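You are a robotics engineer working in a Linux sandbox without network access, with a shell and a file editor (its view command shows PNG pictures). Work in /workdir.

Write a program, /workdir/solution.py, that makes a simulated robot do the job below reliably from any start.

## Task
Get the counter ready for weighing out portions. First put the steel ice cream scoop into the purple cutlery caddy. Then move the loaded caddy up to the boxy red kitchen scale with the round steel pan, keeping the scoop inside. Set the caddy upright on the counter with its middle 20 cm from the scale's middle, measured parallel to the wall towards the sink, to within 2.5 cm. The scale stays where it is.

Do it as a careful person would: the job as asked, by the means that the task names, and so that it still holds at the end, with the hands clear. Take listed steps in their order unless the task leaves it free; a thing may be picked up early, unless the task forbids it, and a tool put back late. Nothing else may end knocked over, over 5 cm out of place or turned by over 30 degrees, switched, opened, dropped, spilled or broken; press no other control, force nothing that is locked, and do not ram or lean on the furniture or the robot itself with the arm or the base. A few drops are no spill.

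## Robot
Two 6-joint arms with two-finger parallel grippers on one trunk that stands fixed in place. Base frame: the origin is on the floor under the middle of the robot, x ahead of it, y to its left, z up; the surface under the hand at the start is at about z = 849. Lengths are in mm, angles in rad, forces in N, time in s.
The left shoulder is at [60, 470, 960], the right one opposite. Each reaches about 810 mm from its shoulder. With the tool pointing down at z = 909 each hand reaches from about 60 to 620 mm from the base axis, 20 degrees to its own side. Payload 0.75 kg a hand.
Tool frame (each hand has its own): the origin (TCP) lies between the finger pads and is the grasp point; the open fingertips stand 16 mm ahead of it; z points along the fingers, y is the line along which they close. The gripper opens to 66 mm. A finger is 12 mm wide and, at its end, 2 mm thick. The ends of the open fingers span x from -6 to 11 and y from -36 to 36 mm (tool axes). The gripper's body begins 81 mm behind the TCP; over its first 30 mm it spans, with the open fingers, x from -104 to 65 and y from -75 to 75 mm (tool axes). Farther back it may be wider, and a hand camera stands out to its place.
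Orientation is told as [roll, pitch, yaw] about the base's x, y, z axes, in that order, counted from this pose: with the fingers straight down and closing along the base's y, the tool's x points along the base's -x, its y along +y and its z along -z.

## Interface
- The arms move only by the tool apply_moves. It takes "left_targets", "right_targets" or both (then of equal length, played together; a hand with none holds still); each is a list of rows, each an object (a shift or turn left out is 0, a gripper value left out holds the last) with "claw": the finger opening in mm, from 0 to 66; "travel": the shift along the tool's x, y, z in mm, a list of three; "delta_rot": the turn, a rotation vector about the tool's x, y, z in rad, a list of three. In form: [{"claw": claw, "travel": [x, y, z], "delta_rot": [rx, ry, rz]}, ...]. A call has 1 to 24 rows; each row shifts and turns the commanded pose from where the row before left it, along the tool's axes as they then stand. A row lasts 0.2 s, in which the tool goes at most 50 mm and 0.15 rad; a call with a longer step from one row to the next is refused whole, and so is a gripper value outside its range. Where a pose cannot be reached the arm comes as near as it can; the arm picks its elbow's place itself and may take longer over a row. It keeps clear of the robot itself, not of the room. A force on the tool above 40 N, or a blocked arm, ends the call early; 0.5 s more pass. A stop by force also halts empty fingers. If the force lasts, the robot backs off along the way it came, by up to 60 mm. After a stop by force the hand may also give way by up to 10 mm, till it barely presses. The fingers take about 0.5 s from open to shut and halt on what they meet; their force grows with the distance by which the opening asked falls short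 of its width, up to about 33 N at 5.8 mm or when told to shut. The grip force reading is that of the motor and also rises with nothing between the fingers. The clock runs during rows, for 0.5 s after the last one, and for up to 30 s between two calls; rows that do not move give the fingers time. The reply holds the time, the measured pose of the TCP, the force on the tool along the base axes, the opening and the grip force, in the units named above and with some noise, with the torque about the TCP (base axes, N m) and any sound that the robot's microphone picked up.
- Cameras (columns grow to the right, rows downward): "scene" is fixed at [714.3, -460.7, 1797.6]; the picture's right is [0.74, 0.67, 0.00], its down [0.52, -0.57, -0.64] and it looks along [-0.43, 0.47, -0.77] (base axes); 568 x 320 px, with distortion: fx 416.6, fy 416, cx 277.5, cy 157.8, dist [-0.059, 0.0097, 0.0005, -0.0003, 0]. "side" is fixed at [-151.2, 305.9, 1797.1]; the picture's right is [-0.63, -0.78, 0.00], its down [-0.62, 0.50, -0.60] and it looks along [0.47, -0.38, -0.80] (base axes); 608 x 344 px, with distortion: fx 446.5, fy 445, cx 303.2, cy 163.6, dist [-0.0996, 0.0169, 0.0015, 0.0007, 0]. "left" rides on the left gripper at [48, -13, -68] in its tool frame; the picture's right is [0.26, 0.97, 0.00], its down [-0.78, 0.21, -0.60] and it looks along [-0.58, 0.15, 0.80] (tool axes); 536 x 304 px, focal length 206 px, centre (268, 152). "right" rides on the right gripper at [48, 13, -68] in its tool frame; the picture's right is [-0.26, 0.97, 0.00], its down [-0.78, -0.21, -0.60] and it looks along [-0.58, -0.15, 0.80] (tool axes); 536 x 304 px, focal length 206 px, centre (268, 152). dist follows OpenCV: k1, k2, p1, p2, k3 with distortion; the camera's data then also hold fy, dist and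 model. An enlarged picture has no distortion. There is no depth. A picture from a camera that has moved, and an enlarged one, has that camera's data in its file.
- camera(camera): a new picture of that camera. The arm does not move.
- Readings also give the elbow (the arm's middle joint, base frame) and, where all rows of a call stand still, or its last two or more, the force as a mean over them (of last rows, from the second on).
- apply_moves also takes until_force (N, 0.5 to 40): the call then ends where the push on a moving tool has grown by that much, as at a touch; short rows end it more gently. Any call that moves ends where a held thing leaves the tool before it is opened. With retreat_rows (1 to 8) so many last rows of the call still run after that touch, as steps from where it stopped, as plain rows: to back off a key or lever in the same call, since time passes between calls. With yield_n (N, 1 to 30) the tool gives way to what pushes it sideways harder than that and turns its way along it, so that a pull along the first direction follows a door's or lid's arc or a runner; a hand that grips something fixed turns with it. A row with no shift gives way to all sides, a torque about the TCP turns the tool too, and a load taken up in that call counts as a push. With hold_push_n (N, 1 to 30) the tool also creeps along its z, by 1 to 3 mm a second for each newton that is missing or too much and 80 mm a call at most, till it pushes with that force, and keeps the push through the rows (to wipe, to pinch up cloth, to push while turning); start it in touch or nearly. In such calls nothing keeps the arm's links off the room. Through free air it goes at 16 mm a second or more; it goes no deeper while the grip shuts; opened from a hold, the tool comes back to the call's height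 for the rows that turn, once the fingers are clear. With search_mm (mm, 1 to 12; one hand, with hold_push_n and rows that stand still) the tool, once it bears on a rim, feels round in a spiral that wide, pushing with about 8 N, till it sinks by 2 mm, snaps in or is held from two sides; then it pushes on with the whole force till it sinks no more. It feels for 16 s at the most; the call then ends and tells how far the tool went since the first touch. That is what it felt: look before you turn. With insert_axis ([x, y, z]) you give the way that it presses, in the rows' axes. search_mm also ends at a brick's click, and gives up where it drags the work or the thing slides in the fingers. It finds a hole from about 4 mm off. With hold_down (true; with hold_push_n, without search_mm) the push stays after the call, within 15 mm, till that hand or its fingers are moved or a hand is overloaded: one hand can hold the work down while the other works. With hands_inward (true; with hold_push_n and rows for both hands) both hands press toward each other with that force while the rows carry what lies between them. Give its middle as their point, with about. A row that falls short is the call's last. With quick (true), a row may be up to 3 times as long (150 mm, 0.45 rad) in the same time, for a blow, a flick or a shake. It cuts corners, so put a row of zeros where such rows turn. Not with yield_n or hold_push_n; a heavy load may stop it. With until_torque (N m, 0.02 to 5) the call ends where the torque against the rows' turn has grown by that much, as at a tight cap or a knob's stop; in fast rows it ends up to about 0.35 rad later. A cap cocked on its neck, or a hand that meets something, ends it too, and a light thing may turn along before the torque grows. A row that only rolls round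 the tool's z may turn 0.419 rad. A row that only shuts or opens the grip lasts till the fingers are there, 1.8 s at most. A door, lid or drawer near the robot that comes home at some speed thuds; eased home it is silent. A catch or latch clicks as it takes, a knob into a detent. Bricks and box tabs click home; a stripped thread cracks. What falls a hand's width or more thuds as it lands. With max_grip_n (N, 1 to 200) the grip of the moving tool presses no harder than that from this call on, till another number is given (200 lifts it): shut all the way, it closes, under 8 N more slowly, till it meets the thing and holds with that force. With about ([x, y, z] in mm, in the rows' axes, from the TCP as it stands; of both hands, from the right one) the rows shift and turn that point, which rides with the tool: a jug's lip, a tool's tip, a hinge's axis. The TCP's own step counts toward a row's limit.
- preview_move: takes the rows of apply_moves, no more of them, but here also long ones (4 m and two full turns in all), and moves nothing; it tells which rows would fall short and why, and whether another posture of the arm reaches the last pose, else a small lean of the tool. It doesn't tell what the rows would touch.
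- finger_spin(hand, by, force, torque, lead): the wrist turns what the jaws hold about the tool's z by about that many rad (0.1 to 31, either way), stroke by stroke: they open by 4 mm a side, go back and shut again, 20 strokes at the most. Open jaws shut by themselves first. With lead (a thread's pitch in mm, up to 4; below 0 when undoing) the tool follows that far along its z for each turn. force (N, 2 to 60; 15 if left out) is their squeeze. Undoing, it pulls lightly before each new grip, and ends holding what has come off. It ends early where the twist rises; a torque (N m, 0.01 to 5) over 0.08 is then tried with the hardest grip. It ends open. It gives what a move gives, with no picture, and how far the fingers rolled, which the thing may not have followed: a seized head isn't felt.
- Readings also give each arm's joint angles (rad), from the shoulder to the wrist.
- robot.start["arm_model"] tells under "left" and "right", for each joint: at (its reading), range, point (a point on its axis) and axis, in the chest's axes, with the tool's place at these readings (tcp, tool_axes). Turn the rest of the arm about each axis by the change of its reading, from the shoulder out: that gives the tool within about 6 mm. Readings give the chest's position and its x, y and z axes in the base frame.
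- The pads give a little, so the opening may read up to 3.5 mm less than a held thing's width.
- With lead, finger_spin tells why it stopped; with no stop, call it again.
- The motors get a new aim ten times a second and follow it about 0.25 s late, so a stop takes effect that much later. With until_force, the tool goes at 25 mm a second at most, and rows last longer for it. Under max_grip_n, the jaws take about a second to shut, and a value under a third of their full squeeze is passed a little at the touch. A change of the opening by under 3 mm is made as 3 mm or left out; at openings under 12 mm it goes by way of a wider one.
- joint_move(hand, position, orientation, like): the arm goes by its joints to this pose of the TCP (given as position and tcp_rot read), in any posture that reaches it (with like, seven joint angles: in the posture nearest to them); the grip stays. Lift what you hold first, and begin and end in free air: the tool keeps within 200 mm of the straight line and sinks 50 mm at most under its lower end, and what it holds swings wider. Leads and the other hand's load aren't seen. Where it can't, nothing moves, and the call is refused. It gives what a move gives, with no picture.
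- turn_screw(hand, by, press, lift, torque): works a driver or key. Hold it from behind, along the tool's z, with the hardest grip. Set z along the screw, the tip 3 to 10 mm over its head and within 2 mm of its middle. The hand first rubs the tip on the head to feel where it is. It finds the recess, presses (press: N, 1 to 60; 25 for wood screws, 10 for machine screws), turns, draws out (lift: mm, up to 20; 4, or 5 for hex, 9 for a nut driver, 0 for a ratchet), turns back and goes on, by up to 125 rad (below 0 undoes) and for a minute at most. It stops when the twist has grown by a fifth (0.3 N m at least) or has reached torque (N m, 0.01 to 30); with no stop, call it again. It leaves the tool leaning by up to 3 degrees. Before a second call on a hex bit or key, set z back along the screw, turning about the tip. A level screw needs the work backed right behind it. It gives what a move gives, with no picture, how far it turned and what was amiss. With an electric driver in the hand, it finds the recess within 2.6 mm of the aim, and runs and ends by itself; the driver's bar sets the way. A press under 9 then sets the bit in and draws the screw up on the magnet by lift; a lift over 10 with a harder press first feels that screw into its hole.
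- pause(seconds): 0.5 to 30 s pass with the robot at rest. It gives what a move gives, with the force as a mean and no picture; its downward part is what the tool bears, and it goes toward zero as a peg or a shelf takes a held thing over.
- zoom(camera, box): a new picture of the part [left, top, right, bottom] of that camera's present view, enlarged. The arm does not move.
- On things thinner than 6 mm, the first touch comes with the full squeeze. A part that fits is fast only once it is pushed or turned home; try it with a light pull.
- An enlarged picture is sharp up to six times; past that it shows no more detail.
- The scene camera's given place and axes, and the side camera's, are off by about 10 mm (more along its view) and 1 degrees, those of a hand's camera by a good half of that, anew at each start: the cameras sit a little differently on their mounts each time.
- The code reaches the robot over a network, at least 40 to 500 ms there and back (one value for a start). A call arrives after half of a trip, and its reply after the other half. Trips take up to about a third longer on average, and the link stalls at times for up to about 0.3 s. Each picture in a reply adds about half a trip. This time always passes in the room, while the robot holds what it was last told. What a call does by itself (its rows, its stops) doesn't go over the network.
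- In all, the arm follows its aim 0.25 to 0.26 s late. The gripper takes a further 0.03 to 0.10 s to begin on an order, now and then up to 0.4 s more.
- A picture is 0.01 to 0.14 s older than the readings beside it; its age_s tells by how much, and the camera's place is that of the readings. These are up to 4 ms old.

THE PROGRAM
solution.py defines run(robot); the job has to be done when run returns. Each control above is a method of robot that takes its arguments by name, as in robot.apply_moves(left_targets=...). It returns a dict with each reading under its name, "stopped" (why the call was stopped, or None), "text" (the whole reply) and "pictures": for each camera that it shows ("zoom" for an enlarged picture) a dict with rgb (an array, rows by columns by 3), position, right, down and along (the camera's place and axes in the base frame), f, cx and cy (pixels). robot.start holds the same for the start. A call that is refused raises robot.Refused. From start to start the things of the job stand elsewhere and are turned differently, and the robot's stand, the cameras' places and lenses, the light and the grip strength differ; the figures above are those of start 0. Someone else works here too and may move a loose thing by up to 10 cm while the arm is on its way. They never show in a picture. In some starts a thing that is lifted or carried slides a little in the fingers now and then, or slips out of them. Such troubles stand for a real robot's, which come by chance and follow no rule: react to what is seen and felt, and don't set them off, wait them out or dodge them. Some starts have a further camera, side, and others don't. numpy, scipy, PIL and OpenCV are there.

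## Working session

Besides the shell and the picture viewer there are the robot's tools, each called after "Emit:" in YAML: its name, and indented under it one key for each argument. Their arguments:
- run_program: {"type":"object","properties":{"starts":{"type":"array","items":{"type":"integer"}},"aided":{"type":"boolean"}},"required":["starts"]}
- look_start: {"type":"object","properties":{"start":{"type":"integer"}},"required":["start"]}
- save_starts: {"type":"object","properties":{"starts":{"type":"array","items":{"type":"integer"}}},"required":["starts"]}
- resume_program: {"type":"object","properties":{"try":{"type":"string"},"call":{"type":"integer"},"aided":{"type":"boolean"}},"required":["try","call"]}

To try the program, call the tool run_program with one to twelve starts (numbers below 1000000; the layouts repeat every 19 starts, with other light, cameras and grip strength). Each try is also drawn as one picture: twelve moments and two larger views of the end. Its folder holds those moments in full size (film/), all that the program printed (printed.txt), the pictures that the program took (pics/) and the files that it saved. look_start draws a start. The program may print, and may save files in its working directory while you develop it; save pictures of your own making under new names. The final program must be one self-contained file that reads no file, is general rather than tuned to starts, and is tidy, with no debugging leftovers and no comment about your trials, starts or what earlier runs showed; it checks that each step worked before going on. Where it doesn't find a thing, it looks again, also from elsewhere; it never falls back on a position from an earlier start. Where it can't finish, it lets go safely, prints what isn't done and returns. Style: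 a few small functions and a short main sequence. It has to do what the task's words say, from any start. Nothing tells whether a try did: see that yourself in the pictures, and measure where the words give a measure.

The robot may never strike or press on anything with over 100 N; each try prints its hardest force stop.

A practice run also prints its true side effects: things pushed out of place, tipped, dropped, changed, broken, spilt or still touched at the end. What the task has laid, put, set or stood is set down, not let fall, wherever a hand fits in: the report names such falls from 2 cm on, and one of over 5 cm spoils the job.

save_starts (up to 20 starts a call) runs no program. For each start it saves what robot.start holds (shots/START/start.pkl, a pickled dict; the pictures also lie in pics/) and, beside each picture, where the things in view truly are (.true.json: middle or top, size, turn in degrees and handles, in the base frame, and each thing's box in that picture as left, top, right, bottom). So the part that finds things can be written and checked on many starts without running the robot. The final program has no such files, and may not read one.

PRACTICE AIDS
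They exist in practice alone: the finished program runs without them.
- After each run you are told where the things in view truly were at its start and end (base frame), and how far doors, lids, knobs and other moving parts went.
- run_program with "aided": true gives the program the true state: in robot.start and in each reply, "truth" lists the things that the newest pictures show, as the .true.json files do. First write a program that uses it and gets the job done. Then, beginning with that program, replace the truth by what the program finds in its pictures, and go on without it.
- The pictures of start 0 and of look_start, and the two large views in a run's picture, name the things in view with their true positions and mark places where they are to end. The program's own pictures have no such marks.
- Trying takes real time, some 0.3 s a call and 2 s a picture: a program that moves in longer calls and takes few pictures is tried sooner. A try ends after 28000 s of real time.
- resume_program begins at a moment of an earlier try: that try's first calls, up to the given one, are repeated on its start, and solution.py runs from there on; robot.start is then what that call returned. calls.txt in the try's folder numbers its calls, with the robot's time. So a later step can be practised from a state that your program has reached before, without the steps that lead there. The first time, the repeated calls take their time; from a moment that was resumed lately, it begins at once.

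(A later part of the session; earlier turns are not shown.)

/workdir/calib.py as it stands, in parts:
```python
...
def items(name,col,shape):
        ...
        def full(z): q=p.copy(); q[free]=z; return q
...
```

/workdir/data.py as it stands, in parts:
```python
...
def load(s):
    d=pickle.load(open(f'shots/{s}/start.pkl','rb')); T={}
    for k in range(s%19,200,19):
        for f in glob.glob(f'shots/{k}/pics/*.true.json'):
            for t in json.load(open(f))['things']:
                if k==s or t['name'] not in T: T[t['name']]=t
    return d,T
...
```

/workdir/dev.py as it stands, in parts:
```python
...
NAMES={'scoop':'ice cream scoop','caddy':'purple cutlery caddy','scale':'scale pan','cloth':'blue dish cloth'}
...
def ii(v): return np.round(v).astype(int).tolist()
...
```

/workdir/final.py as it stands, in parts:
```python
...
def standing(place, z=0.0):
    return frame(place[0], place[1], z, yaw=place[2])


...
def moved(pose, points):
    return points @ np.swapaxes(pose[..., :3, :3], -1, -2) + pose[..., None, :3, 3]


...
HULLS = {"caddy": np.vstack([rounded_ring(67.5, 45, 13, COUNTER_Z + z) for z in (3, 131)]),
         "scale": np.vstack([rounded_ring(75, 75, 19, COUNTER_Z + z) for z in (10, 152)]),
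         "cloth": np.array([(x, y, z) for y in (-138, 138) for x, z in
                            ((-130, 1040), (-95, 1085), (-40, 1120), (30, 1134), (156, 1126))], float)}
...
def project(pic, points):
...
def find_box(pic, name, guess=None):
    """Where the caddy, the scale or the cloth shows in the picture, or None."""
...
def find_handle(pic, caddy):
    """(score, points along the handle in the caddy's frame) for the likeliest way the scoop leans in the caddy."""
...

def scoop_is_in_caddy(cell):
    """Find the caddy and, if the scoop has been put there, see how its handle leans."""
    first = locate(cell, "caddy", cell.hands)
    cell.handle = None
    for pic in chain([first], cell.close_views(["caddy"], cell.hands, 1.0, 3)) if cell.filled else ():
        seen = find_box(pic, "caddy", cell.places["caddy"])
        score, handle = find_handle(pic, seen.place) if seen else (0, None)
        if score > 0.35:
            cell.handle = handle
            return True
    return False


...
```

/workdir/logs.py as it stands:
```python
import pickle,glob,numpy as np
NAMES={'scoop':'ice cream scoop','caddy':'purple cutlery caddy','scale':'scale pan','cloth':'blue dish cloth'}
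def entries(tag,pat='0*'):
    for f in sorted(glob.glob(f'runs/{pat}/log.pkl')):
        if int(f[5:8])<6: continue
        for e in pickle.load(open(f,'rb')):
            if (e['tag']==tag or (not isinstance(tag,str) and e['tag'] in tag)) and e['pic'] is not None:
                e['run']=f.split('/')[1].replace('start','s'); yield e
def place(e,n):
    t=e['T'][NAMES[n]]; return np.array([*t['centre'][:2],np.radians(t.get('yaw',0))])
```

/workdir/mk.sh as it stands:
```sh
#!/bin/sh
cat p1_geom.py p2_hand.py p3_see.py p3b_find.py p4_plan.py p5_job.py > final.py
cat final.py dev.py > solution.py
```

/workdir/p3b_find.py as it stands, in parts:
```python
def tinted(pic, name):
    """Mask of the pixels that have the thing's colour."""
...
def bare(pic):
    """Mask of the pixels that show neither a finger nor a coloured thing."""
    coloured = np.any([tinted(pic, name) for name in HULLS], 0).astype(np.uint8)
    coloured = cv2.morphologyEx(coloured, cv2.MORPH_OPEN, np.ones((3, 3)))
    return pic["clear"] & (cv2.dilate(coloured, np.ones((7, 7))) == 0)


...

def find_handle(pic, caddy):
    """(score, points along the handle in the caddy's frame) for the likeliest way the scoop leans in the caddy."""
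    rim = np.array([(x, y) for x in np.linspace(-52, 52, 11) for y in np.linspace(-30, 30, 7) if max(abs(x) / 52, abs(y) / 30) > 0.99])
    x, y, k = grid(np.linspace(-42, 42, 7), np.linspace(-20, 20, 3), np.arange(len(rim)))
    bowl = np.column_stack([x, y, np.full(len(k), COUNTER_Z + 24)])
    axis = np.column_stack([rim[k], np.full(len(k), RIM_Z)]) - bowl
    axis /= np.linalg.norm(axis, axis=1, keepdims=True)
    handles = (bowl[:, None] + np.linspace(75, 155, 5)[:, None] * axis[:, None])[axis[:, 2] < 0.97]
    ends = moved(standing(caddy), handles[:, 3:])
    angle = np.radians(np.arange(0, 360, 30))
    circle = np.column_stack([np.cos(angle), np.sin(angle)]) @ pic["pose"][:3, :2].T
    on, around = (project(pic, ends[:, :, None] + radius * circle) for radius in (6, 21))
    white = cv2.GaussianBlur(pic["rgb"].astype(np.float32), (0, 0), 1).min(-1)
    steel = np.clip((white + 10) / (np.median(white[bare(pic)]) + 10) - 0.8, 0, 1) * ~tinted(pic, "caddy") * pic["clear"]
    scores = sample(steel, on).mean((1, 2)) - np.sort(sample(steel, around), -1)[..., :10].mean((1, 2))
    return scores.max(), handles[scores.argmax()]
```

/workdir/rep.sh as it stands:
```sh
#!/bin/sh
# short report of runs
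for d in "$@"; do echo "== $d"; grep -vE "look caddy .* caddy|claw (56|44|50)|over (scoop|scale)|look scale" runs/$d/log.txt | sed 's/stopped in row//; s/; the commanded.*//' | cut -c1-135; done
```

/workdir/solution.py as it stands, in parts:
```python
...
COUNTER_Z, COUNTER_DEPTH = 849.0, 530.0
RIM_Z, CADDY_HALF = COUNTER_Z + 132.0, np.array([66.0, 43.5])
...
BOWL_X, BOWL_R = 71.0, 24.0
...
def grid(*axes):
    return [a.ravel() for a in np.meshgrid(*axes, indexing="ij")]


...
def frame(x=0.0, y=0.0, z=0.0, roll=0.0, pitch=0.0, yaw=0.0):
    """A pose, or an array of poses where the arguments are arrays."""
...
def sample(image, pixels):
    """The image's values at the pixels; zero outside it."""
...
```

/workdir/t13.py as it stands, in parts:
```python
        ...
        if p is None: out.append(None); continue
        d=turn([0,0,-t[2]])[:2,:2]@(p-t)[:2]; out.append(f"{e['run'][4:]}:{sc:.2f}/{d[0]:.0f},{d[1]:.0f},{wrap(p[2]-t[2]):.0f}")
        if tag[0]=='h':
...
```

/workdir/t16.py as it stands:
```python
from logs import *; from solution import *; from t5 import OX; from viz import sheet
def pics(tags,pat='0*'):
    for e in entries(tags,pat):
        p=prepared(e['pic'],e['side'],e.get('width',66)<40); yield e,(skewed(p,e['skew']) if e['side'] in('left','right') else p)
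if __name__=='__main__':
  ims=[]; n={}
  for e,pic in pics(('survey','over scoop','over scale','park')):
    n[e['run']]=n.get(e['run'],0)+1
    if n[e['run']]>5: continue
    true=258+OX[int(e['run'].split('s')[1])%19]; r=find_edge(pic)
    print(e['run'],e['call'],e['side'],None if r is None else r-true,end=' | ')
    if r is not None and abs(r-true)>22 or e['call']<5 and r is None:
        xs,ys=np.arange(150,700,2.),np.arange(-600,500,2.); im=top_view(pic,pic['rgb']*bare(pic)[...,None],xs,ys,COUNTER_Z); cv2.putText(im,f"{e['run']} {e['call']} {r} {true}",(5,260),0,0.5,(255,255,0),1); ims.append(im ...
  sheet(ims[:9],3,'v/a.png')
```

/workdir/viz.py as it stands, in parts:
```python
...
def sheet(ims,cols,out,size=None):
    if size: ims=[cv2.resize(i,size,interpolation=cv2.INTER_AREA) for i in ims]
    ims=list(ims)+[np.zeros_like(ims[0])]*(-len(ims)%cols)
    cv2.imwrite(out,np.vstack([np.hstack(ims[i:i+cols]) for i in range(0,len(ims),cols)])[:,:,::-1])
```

```bash
cd /workdir; ./rep.sh 012_start6 | head -64; grep PRINT runs/012_start6/log.txt | cut -c1-100 | tail -9; ./rep.sh 012_start2 012_start5 012_start3
```

```text
== 012_start6
8 survey edge 310.0 ('caddy',('e',[3,-12,-2])) ('cloth',('e',[19,-1,0])) ('scale',('e',[-2,2,4]))
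22 look scoop left scoop 0.27 ('e',[450,93,-173])
28 look scoop right scoop 0.35 ('e',[167,-479,153])
34 look scoop left scoop 0.78 ('e',[-4,-5,1])
plan left [-20,0,6] [-0.64,0,-0.77] x [1,0,-1] [[380,0.2],[220.6,1]]
38 pick_scoop left scoop 0.71 ('e',[10,-37,1])
45 pick_scoop touch 9
46 pick_scoop l claw 0 w26.2 [426,144,878] lag-1 S[418,169,862] y86 t2 C[552,62,915] y0 t0
55 lay_scoop touch 8
66 look scoop left scoop 0.75 ('e',[3,-3,-1])
plan left [-62,0,6] [0.34,0,-0.94] x [-1,0,0] None
70 pick_scoop left scoop 0.62 ('e',[-12,-2,2])
80 pick_scoop touch -2
81 pick_scoop l claw 0 w26.1 [349,166,866] lag-1 S[367,229,862] y80 t2 C[552,62,915] y0 t0
88 aim_scoop left held 0.53 swing -3 ('bowl-caddy',[-15,-2])
88 aim_scoop left caddy (('e',[-2,5,-2]),'sh0.12 c33')
105 aim_scoop left held 0.50 swing -3 ('bowl-caddy',[-6,-23])
105 aim_scoop left caddy (('e',[-1,7,-1]),'sh0.23 c41')
119 aim_scoop left held 0.46 swing -3 ('bowl-caddy',[-4,-22])
119 aim_scoop left caddy (('e',[-1,7,-1]),'sh0.25 c43')
132 aim_scoop left held 0.48 swing -3 ('bowl-caddy',[-3,-20])
132 aim_scoop left caddy (('e',[0,8,0]),'sh0.24 c45')
145 aim_scoop left held 0.48 swing -3 ('bowl-caddy',[-18,-28])
145 aim_scoop left caddy (('e',[18,-9,0]),'sh0.21 c60')
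161 aim_scoop left held 0.47 swing -3 ('bowl-caddy',[-19,-29])
161 aim_scoop left caddy (('e',[16,-10,1]),'sh0.21 c60')
174 aim_scoop left held 0.46 swing -2 ('bowl-caddy',[-19,-32])
174 aim_scoop left caddy (('e',[15,-11,1]),'sh0.21 c62')
190 lay_scoop touch -2
195 PRINT Trying again: the scoop couldn't be brought over the caddy
201 look scoop left scoop 0.78 ('e',[-7,-6,1])
plan left [-62,0,6] [0.34,0,-0.94] x [-1,0,0] None
206 pick_scoop left scoop 0.63 ('e',[-14,-4,1])
216 pick_scoop touch -2
217 pick_scoop l claw 0 w26.1 [344,163,866] lag-1 S[366,230,862] y77 t4 C[552,62,915] y0 t0
227 aim_scoop left held 0.47 swing -3 ('bowl-caddy',[-12,-7])
227 aim_scoop left caddy (('e',[4,8,-1]),'sh0.30 c40')
243 aim_scoop left held 0.58 swing -2 ('bowl-caddy',[-12,-25])
243 aim_scoop left caddy (('e',[12,-10,1]),'sh0.26 c58')
256 aim_scoop left held 0.45 swing -3 ('bowl-caddy',[-6,-6])
256 aim_scoop left caddy (('e',[-2,4,-2]),'sh0.17 c38')
269 aim_scoop left held 0.43 swing -3 ('bowl-caddy',[-1,-11])
269 aim_scoop left caddy (('e',[-2,5,-2]),'sh0.18 c39')
282 aim_scoop left held 0.46 swing -3 ('bowl-caddy',[-2,-9])
282 aim_scoop left caddy (('e',[-2,5,-2]),'sh0.17 c37')
295 aim_scoop left held 0.44 swing -2 ('bowl-caddy',[-2,-9])
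295 aim_scoop left caddy (('e',[-1,5,-1]),'sh0.18 c39')
308 aim_scoop left held 0.54 swing -0 ('bowl-caddy',[-17,-26])
308 aim_scoop left caddy (('e',[14,-3,0]),'sh0.23 c55')
324 lay_scoop touch 0
329 PRINT Trying again: the scoop couldn't be brought over the caddy
335 look scoop left scoop 0.76 ('e',[-1,-8,-2])
plan left [-62,0,6] [0.34,0,-0.94] x [-1,0,0] None
340 pick_scoop left scoop 0.60 ('e',[-11,-1,1])
349 pick_scoop touch -1
350 pick_scoop l claw 0 w26.4 [344,165,866] lag-2 S[366,231,862] y78 t8 C[552,62,915] y0 t0
356 aim_scoop left held 0.52 swing -4 ('bowl-caddy',[-29,-5])
356 aim_scoop left caddy (('e',[14,18,0]),'sh0.18 c49')
369 aim_scoop left held 0.54 swing -3 ('bowl-caddy',[0,-5])
369 aim_scoop left caddy (('e',[2,8,-2]),'sh0.23 c34')
385 aim_scoop left held 0.51 swing -1 ('bowl-caddy',[-4,-14])
385 aim_scoop left caddy (('e',[3,7,-2]),'sh0.17 c43')
399 aim_scoop left held 0.50 swing -0 ('bowl-caddy',[-20,-26])
874 PRINT Trying again: the scoop couldn't be brought over the caddy
1007 PRINT Trying again: the scoop couldn't be brought over the caddy
1145 PRINT Trying again: the scoop couldn't be brought over the caddy
1268 PRINT Trying again: the scoop couldn't be brought over the caddy
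1399 PRINT Trying again: the scoop couldn't be brought over the caddy
1527 PRINT Trying again: the scoop couldn't be brought over the caddy
1657 PRINT Trying again: the scoop couldn't be brought over the caddy
1796 PRINT Trying again: the scoop couldn't be brought over the caddy
1798 PRINT The scoop isn't in the caddy,and the caddy isn't at the scale.
== 012_start2
7 survey edge 310.0 ('caddy',('e',[-6,3,-8])) ('scale',('e',[-13,0,1])) ('cloth',('e',[23,-7,1]))
19 look scoop left scoop 0.67 ('e',[-2,-2,1])
plan left [-20,0,3] [0,0,-1] x [-1,0,0] [[560,1],[221,0]]
24 pick_scoop left scoop 0.63 ('e',[0,-6,1])
34 pick_scoop touch 4
35 pick_scoop l claw 0 w23.8 [562,228,869] lag-20 S[565,213,862] y-79 t5 C[555,-14,915] y0 t0
44 lay_scoop touch 5
59 look scoop left scoop 0.69 ('e',[-1,3,2])
plan left [-62,0,6] [0.34,0,-0.94] x [-1,0,0] None
63 pick_scoop left scoop 0.66 ('e',[6,7,2])
71 pick_scoop touch 2
72 pick_scoop l claw 0 w25.9 [496,229,869] lag-3 S[559,225,862] y-3 t0 C[555,-14,915] y0 t0
80 aim_scoop left held 0.42 swing 0 ('bowl-caddy',[-21,-4])
80 aim_scoop left caddy (('e',[-4,11,2]),'sh0.35 c10')
84 aim_scoop left held 0.49 swing -0 ('bowl-caddy',[-13,-3])
84 aim_scoop left caddy (('e',[8,15,2]),'sh0.36 c15')
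90 aim_scoop left held 0.47 swing -1 ('bowl-caddy',[4,3])
90 aim_scoop left caddy (('e',[7,13,1]),'sh0.49 c16')
97 insert_scoop touch 6
98 insert_scoop l claw 45 w44.6 [576,29,1006] lag-19 S[575,-9,930] y-142 t68 C[556,-14,915] y0 t0
110 look caddy right handle 0.81 [11,-34,1022] S[575,-9,930] y-142 t68 C[556,-14,915] y0 t0
113 way_to_goal right pair [15,-362] c20 ('true',[16,-363])
116 way_to_goal right pair [16,-363] c17 ('true',[16,-363])
plan right [-66,0,967] [0,0.5,-0.87] x [0,-1,0]  [16,-363,-20]
120 move_caddy right caddy (('e',[-7,-10,1]),'sh0.59 c5')
127 move_caddy r claw 0 w2.2 [480,-27,971] lag-26 S[552,-14,925] y-147 t70 C[546,-15,915] y1 t0
128 STOP  3 (right hand): the held thing left the tool
128 PRINT Trying again:  3 (right hand): the held thing left the tool
129 let_go r claw 0 w0.0 [481,-25,1005] lag0 S[555,-4,923] y-142 t71 C[554,-5,915] y8 t0
135 look caddy right handle 0.66 [56,22,986] S[555,-4,923] y-142 t71 C[554,-5,915] y8 t0
138 way_to_goal right pair [17,-372] c19 ('true',[18,-372])
147 way_to_goal right pair [15,-372] c15 ('true',[18,-372])
plan right [0,-44,967] [0.64,-0,-0.77] x [1,0,1]  [16,-372,-45]
151 move_caddy right caddy (('e',[-4,-3,1]),'sh0.94 c7')
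156 move_caddy r claw 0 w1.9 [557,-50,969] lag-9 S[556,-10,923] y-142 t70 C[554,-10,915] y9 t0
173 move_caddy touch 19
174 move_caddy r claw 36 w35.9 [541,-417,985] lag-13 S[573,-386,923] y173 t71 C[572,-385,915] y-36 t0
181 look caddy right handle 0.82 [58,34,990] S[573,-386,923] y173 t71 C[572,-385,915] y-36 t0
184 way_to_goal right pair [2,10] c14 ('true',[0,8])
187 way_to_goal right pair [2,9] c19 ('true',[0,8])
189 PRINT Done.
== 012_start5
11 survey edge 360.0 ('scale',('e',[-13,9,2])) ('caddy',('e',[-9,6,0])) ('cloth',('e',[50,16,1]))
25 look scoop left scoop 0.78 ('e',[-1,-2,-2])
plan left [-20,0,5] [-0.26,0,-0.97] x [1,0,0] [[430,0.2],[77.1,1]]
29 pick_scoop left scoop 0.65 ('e',[-9,-2,1])
36 pick_scoop touch -1
37 pick_scoop l claw 0 w25.1 [488,82,867] lag-2 S[475,98,862] y129 t6 C[533,-169,915] y0 t0
47 lay_scoop touch -1
62 look scoop left scoop 0.80 ('e',[-4,-4,1])
plan right [-62,0,9] [0.34,-0.16,-0.93] x [-1,0,0] None
67 look scoop right scoop 0.64 ('e',[-2,12,1])
plan right [-62,0,9] [0.34,-0.16,-0.93] x [-1,0,0] None
71 pick_scoop right scoop 0.57 ('e',[-7,-6,-2])
78 pick_scoop touch 6
79 pick_scoop r claw 0 w27.0 [415,29,876] lag-4 S[431,75,862] y78 t1 C[533,-169,915] y0 t0
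86 aim_scoop right held 0.50 swing 4 ('bowl-caddy',[-2,12])
86 aim_scoop right caddy (('e',[-4,-3,1]),'sh0.80 c10')
91 aim_scoop right held 0.57 swing 4 ('bowl-caddy',[1,1])
91 aim_scoop right caddy (('e',[0,-4,1]),'sh0.78 c7')
102 insert_scoop touch -12
103 insert_scoop r claw 45 w45.2 [542,-156,992] lag-21 S[540,-161,925] y-155 t50 C[537,-168,915] y0 t0
110 look caddy right handle 0.66 [54,31,983] S[540,-161,925] y-155 t50 C[537,-168,915] y0 t0
113 way_to_goal right pair [107,33] c26 ('true',[108,31])
116 way_to_goal right pair [108,32] c47 ('true',[108,31])
plan right [0,-44,967] [0.64,-0,-0.77] x [1,0,1]  [108,32,-20]
121 move_caddy right caddy (('e',[1,0,1]),'sh0.94 c11')
127 move_caddy r claw 0 w2.3 [540,-211,967] lag-4 S[537,-166,924] y-155 t48 C[537,-170,916] y0 t1
142 move_caddy touch 8
143 move_caddy r claw 36 w36.1 [630,-180,977] lag-37 S[651,-124,926] y154 t52 C[643,-137,915] y-21 t0
150 look caddy right handle 0.84 [-67,-13,1012] S[651,-124,926] y154 t52 C[643,-137,915] y-21 t0
153 way_to_goal right pair [-1,7] c21 ('true',[2,0])
156 way_to_goal right pair [0,5] c22 ('true',[2,0])
158 PRINT Done.
== 012_start3
8 survey edge 262.0 ('cloth',('e',[1,-3,1])) ('scale',('e',[0,1,0])) ('caddy',('e',[4,-1,1]))
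21 look scoop left scoop 0.73 ('e',[-5,6,-3])
plan right [-62,0,6] [0.5,0,-0.87] x [-1,0,0] None
26 look scoop right scoop 0.73 ('e',[1,2,-3])
plan right [-62,0,6] [0.5,0,-0.87] x [-1,0,0] None
30 pick_scoop right scoop 0.62 ('e',[10,-3,0])
36 pick_scoop touch 8
37 pick_scoop r claw 0 w26.7 [340,71,876] lag-4 S[309,123,862] y118 t0 C[556,-76,915] y0 t0
44 aim_scoop right held 0.72 swing 6 ('bowl-caddy',[-3,3])
44 aim_scoop right caddy (('e',[-1,6,2]),'sh0.56 c24')
52 insert_scoop touch 1
53 insert_scoop r claw 45 w45.0 [535,-55,1003] lag-7 S[547,-51,936] y-33 t74 C[553,-70,916] y-2 t1
61 look caddy right handle 0.74 [-67,32,1005] S[533,-53,931] y-25 t72 C[551,-70,915] y-2 t0
70 way_to_goal right pair [-37,-143] c25 ('true',[-34,-144])
73 way_to_goal right caddy None
plan right [-66,-10,967] [0,0.34,-0.94] x [0,-1,0]  [-37,-143,-20]
77 move_caddy right caddy (('e',[4,-2,2]),'sh0.91 c8')
82 move_caddy r claw 0 w2.2 [488,-81,964] lag-7 S[547,-57,927] y-23 t70 C[553,-69,915] y-1 t0
97 move_caddy touch -4
98 move_caddy r claw 36 w36.3 [452,-200,963] lag-18 S[518,-198,926] y-40 t70 C[518,-209,915] y-17 t0
105 look caddy right handle 0.90 [-67,32,1005] S[517,-198,926] y-40 t70 C[518,-209,915] y-17 t0
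108 way_to_goal right pair [1,-3] c20 ('true',[-1,-5])
114 way_to_goal right pair [0,-4] c18 ('true',[-1,-5])
116 PRINT Done.
```

```bash
cd /workdir; cat > t20.py <<'E'
from t16 import *
import sys
want=dict(a.split(':') for a in sys.argv[1:]); ims=[]
for e,pic in pics('aim_scoop'):
    if str(e['call']) not in want.get(e['run'],'').split(','): continue
    s=find_box(pic,'caddy',e['places']['caddy']); k=3
    im=cv2.resize(np.uint8(255*(pic['rgb']/255.)**0.7),None,fx=k,fy=k,interpolation=cv2.INTER_LINEAR)
    def draw(p,c): cv2.polylines(im,[cv2.convexHull(np.int32((project(pic,moved(standing(p),HULLS['caddy']))+.5)*k))],True,c,1)
    draw(place(e,'caddy'),(0,255,0))
    if s:
        draw(s.place,(255,255,0))
        for u,v in s.outline: cv2.circle(im,(int((u+.5)*k),int((v+.5)*k)),1,(0,255,255),-1)
    cs=cv2.findContours(pic['clear'].astype(np.uint8),0,1)[0]; cv2.polylines(im,[c*k for c in cs],True,(255,0,0),1)
    x0=170 if e['side']=='left' else 536-170-150
    im=im[120*k:,x0*k:(x0+150)*k].copy(); cv2.putText(im,f"{e['run']} {e['call']} c{s and round(s.cost)}",(5,15),0,0.5,(255,255,0),1); ims.append(im)
sheet(ims,4,'v/a.png')
E
python t20.py 012_s6:88,105,145,227 012_s2:80,90 012_s3:44 012_s5:86
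```

```text
(no output)
```

View /workdir/v/a.png

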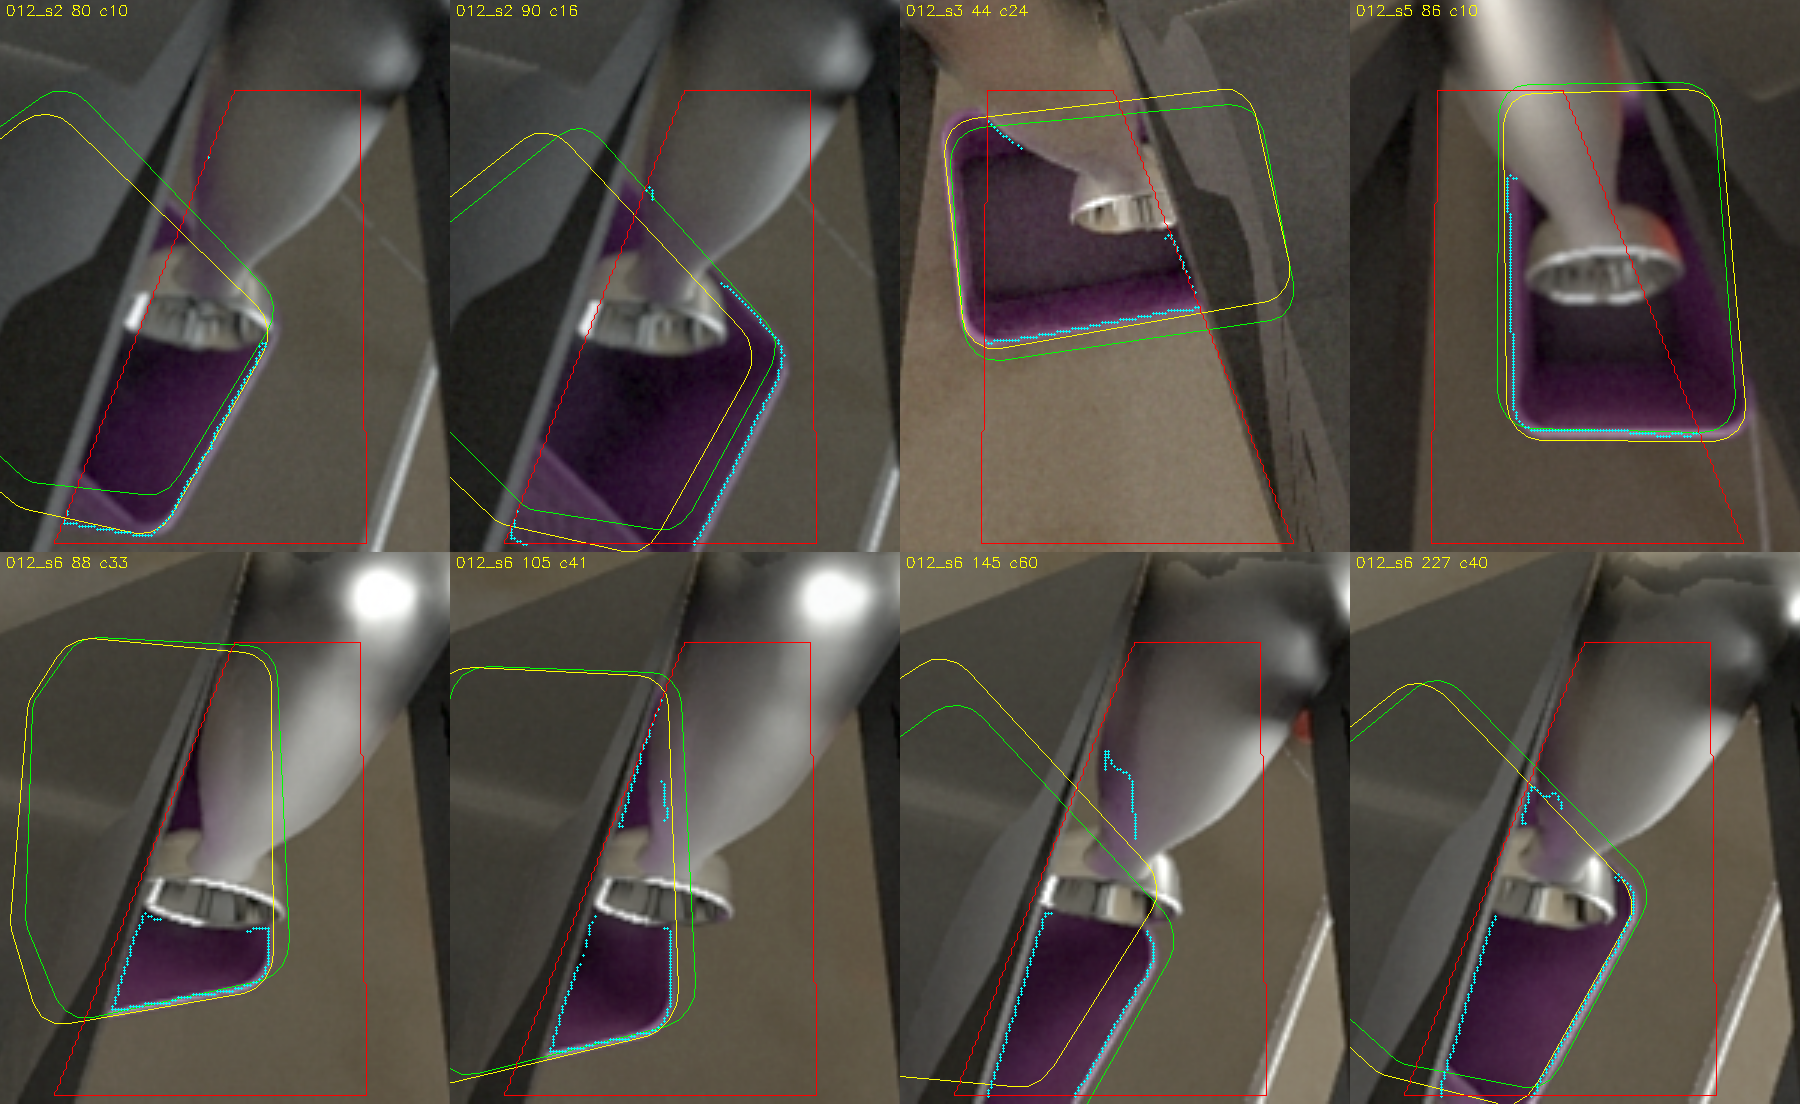

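```bash
cd /workdir; cat > t21.py <<'E'
from t16 import *
import sys
ims=[]; n={}
def true_handle(e):
    t=e['T'][NAMES['scoop']]; c=np.array(t['centre']); u=np.array(t['handles'][0])-c; u/=np.linalg.norm(u); return c+84*u
if __name__=='__main__':
  for e,pic in pics(('look caddy','scoop_is_in_caddy'),sys.argv[1]):
    if e['T'][NAMES['scoop']]['centre'][2]<900: continue
    n[e['run']]=n.get(e['run'],0)+1
    if n[e['run']]>4: continue
    s=find_box(pic,'caddy')
    if not s: continue
    sc,h=find_handle(pic,s.place); t=place(e,'caddy'); end=moved(standing([*t[:2],s.place[2]]),h)[-1]; k=3
    er=ii(end-true_handle(e)); print(e['run'],e['call'],f"{sc:.2f}",er,ii(true_handle(e)-[*t[:2],0]),end=' | ')
    im=cv2.resize(np.uint8(255*(pic['rgb']/255.)**0.7),None,fx=k,fy=k)
    for u,v in project(pic,moved(standing(s.place),h)): cv2.circle(im,(int(u*k),int(v*k)),3,(255,255,0),-1)
    u,v=project(pic,np.array([[*s.place[:2],950]]))[0]*k; im=cv2.getRectSubPix(im,(400,400),(u,v)); cv2.putText(im,f"{e['run']} {e['call']} {sc:.2f} {er}",(5,15),0,0.5,(0,255,255),1); ims.append(im)
  sheet(ims[-12:],4,'v/a.png')
E
python t21.py '012*'
```

```text
012_s2 110 0.81 [-47, -70, 25] [58, 37, 997] | 012_s2 135 0.66 [4, -7, 3] [49, 37, 982] | 012_s2 181 0.82 [7, 3, 8] [60, -9, 982] | 012_s3 61 0.74 [-7, -3, 3] [-59, 37, 1002] | 012_s3 105 0.90 [-12, 3, 15] [-43, 47, 990] | 012_s5 110 0.66 [0, 1, -4] [54, 30, 988] | 012_s5 150 0.84 [-124, 22, 22] [57, -10, 990] | 012_s6 94 0.16 [367, -307, -158] [-312, 340, 1176] | 012_s6 111 0.21 [372, -300, -162] [-309, 340, 1176] | 012_s6 125 0.36 [309, -307, -155] [-311, 340, 1176] | 012_s6 138 0.17 [375, -300, -163] [-311, 340, 1177] | 
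```

View /workdir/v/a.png

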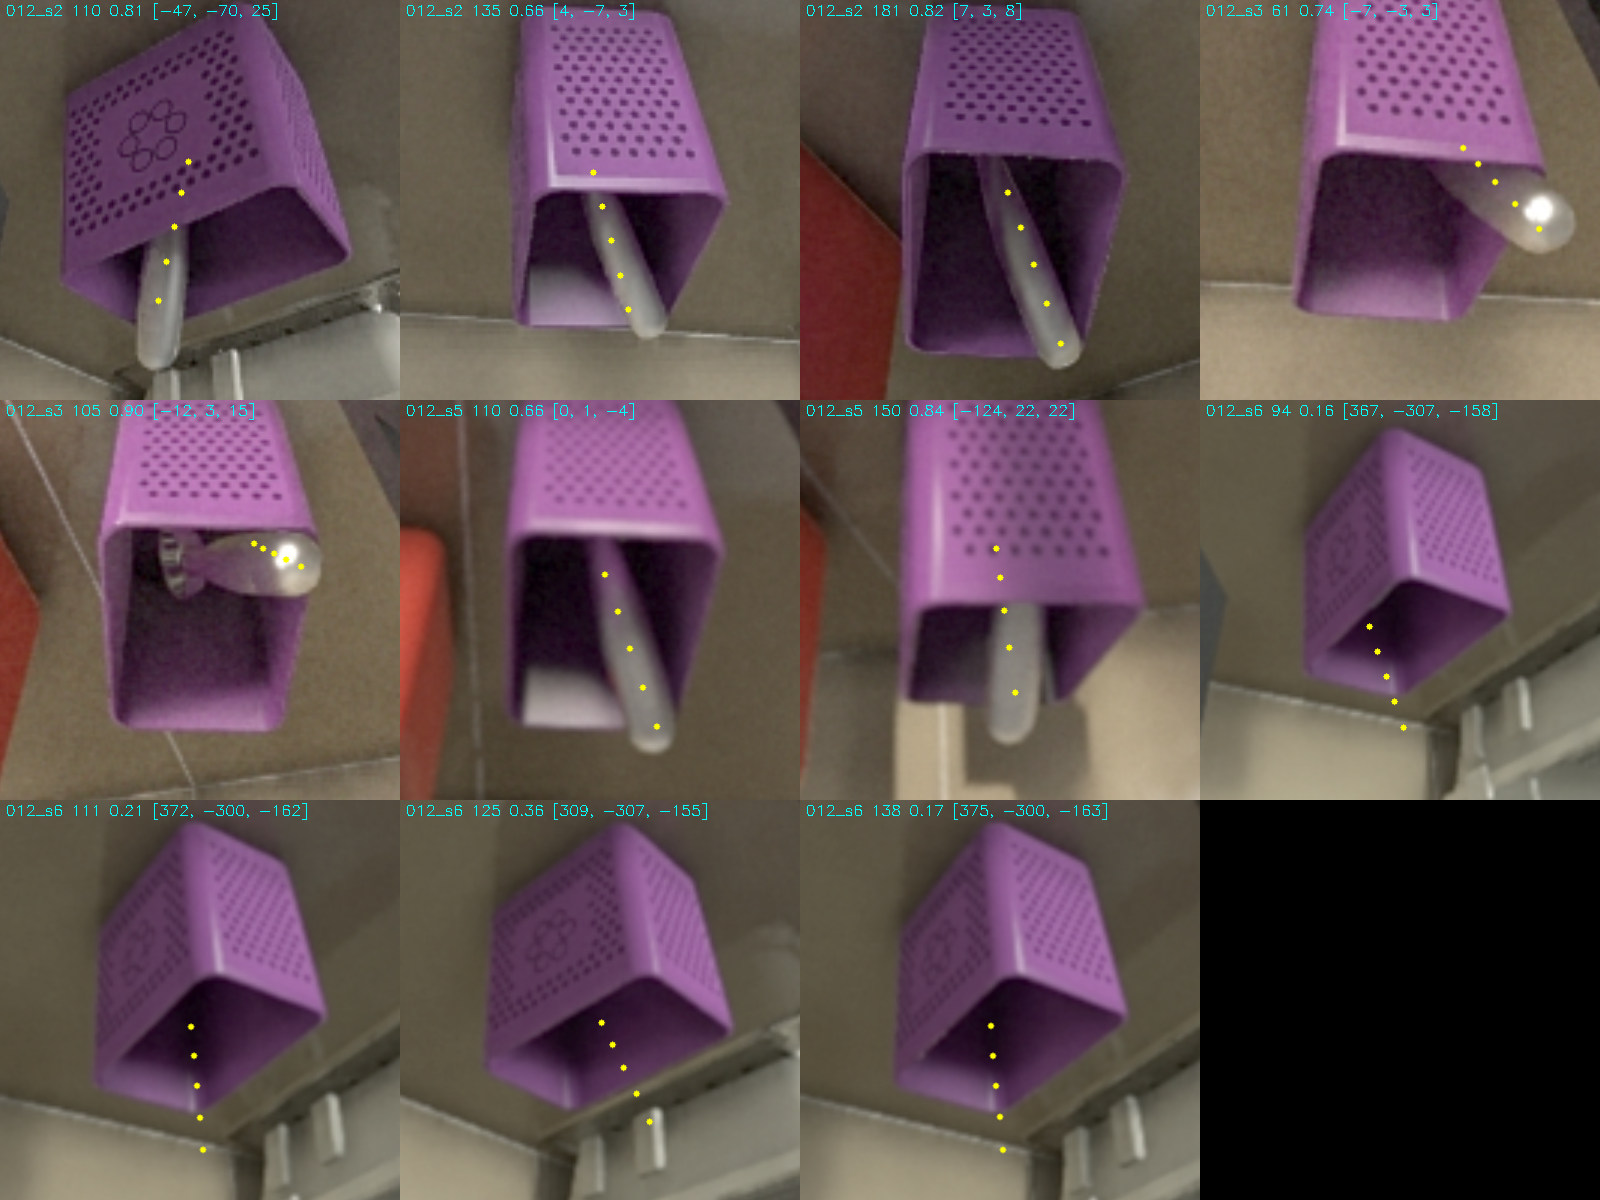

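```bash
cd /workdir; python - <<'E'
s=open('p3b_find.py').read()
old=s[s.index('def find_handle'):]
new='''def leaning_handles():
    """All the ways the scoop may lean in the caddy, each as points along its handle in the caddy's frame."""
    rim = [(x, y) for x in np.linspace(-52, 52, 11) for y in np.linspace(-30, 30, 7) if abs(x) > 51 or abs(y) > 29]
    x, y, k = grid(np.linspace(-42, 42, 7), np.linspace(-20, 20, 3), np.arange(len(rim)))
    bowl = np.column_stack([x, y, np.full(len(k), COUNTER_Z + BOWL_R)])
    axis = np.column_stack([np.array(rim)[k], np.full(len(k), RIM_Z)]) - bowl
    axis /= np.linalg.norm(axis, axis=1, keepdims=True)
    return (bowl[:, None] + np.linspace(75, 155, 5)[:, None] * axis[:, None])[axis[:, 2] < 0.97]


def handle_scores(pic, handles):
    """How well a pale handle that ends there shows for each of these ways of leaning."""
    angle = np.radians(np.arange(0, 360, 30))
    circle = np.column_stack([np.cos(angle), np.sin(angle)]) @ pic["pose"][:3, :2].T
    on, around = (project(pic, handles[:, 3:, None] + radius * circle) for radius in (6, 23))
    white = cv2.GaussianBlur(pic["rgb"].astype(np.float32), (0, 0), 1).min(-1)
    steel = np.clip((white + 10) / (np.median(white[bare(pic)]) + 10) - 0.8, 0, 1) * ~tinted(pic, "caddy") * pic["clear"]
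    around = np.sort(sample(steel, around), -1)
    return sample(steel, on).mean((1, 2)) - (around[:, 0, :7].mean(1) + around[:, 1, :10].mean(1)) / 2 - 0.5 * around[:, 1, 7:9].mean(1)
'''
s=s.replace(old,new)
open('p3b_find.py','w').write(s)
E
./mk.sh; cat > t21.py <<'E'
from t16 import *
import sys
def true_handle(e):
    t=e['T'][NAMES['scoop']]; c=np.array(t['centre']); u=np.array(t['handles'][0])-c; u/=np.linalg.norm(u); return c+84*u
def collect(pat='0*'):
    out=[]; n={}
    for e,pic in pics(('look caddy','scoop_is_in_caddy','look loaded'),pat):
        z=e['T'][NAMES['scoop']]['centre'][2]; loaded=900<z<960; key=(e['run'],loaded); n[key]=n.get(key,0)+1
        if n[key]>(6 if loaded else 3): continue
        s=find_box(pic,'caddy')
        if s and s.share>0.6: out.append((e['run'],e['call'],loaded,pic,s.place,true_handle(e)-[*place(e,'caddy')[:2],0]))
    return out
if __name__=='__main__': pickle.dump(collect(),open('v/handles.pkl','wb'))
E
python t21.py; cat > t22.py <<'E'
from solution import *
D=pickle.load(open('v/handles.pkl','rb')); H=leaning_handles()
def parts(pic,handles,R=23,beyond_=182):
    angle=np.radians(np.arange(0,360,30)); circle=np.column_stack([np.cos(angle),np.sin(angle)])@pic["pose"][:3,:2].T
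    white=cv2.GaussianBlur(pic["rgb"].astype(np.float32),(0,0),1).min(-1)
    steel=np.clip((white+10)/(np.median(white[bare(pic)])+10)-0.8,0,1)*~tinted(pic,"caddy")*pic["clear"]
    S=lambda P,r:sample(steel,project(pic,P[:,:,None]+r*circle))
    on=S(handles[:,3:],6).mean((1,2)); ar=np.sort(S(handles[:,3:],21),-1)
    tip=handles[:,4:]+(handles[:,4:]-handles[:,3:4])*1.35
    return dict(old=on-ar[...,:10].mean((1,2)),tip=on-ar[...,:10].mean((1,2))-0.4*S(tip,4).mean((1,2)),new=handle_scores(pic,handles),
      three=S(handles[:,2:],6).mean((1,2))-ar[...,:10].mean((1,2))-0.4*S(tip,4).mean((1,2)))
R={}
for run,call,loaded,pic,p,t in D:
    Hs=moved(standing(p),H)
    for k,sc in parts(pic,Hs).items(): R.setdefault(k,[]).append((loaded,sc.max(),np.linalg.norm(Hs[sc.argmax(),-1]-[*p[:2],0]-t)))
for k,r in R.items():
    r=np.array(r); L=r[r[:,0]>0]; print(k,'empty',np.sort(r[r[:,0]==0,1])[-5:].round(2),'\n  loaded',np.sort(L[:,1]).round(2),'\n  err',np.sort(L[L[:,1]>.35,2]).astype(int))
E
python t22.py
```

```text
old empty [0.46 0.49 0.49 0.49 0.61] 
  loaded [0.   0.02 0.05 0.06 0.09 0.1  0.24 0.27 0.3  0.32 0.4  0.45 0.48 0.51
 0.53 0.59 0.66 0.66 0.67 0.73 0.74 0.75 0.76 0.77 0.77 0.78 0.81 0.81
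 0.81 0.82 0.82 0.83 0.83 0.84 0.84 0.85 0.87 0.87 0.87 0.9  0.9  0.9 ] 
  err [  1   2   2   3   3   4   5   5   7   7   8   8   9  10  11  13  13  13
  14  14  16  16  19  21  21  28  30  35  36  42  88 127]
tip empty [0.45 0.45 0.46 0.49 0.6 ] 
  loaded [0.   0.   0.03 0.04 0.04 0.06 0.15 0.27 0.3  0.32 0.32 0.37 0.45 0.45
 0.51 0.53 0.53 0.63 0.64 0.67 0.68 0.68 0.71 0.71 0.73 0.75 0.75 0.76
 0.76 0.77 0.78 0.79 0.8  0.8  0.81 0.81 0.82 0.83 0.84 0.87 0.87 0.88] 
  err [  1   2   2   3   3   3   4   4   5   5   7   7   8   8   9   9  10  13
  13  13  14  16  17  19  21  22  33  36  38  38 127]
new empty [0.46 0.47 0.49 0.57 0.69] 
  loaded [0.   0.01 0.03 0.05 0.05 0.06 0.2  0.28 0.3  0.32 0.4  0.45 0.48 0.51
 0.53 0.59 0.64 0.66 0.68 0.68 0.69 0.73 0.75 0.75 0.76 0.8  0.82 0.82
 0.83 0.83 0.83 0.83 0.84 0.85 0.85 0.87 0.87 0.88 0.89 0.89 0.9  0.91] 
  err [  1   2   2   3   3   3   4   4   5   5   7   7   7   9  10  11  13  13
  13  14  14  16  16  19  21  21  28  30  35  36  42 122]
three empty [0.32 0.33 0.34 0.39 0.44] 
  loaded [0.   0.   0.02 0.05 0.05 0.06 0.09 0.18 0.2  0.21 0.33 0.33 0.34 0.35
 0.38 0.42 0.45 0.47 0.56 0.58 0.59 0.6  0.63 0.64 0.65 0.65 0.67 0.68
 0.68 0.69 0.72 0.72 0.73 0.75 0.76 0.78 0.78 0.81 0.83 0.84 0.86 0.87] 
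  err [ 1  2  2  3  3  3  4  7  7  8  8  9  9 10 10 11 13 13 13 13 14 14 19 20
 26 30 33 35 36]
```

```bash
cd /workdir; cat >> t22.py <<'E'
from viz import sheet
r=np.array(R['three']); idx=list(np.argsort(-r[:,1]*(r[:,0]==0))[:5])+[i for i in np.argsort(r[:,1]) if r[i,0]][:15]; ims=[]
for i in idx:
    run,call,loaded,pic,p,t=D[i]; Hs=moved(standing(p),H); sc=parts(pic,Hs)['three']; k=2.4
    im=cv2.resize(np.uint8(255*(pic['rgb']/255.)**0.7),None,fx=k,fy=k)
    for u,v in project(pic,Hs[sc.argmax()]): cv2.circle(im,(int(u*k),int(v*k)),2,(255,255,0),-1)
    u,v=project(pic,np.array([[*p[:2],950]]))[0]*k; im=cv2.getRectSubPix(im,(320,320),(u,v)); cv2.putText(im,f"{run} {call} {'L' if loaded else 'E'} {sc.max():.2f}",(5,15),0,0.5,(0,255,255),1); ims.append(im)
sheet(ims,5,'v/a.png')
E
python t22.py >/dev/null
```

```text
(no output)
```

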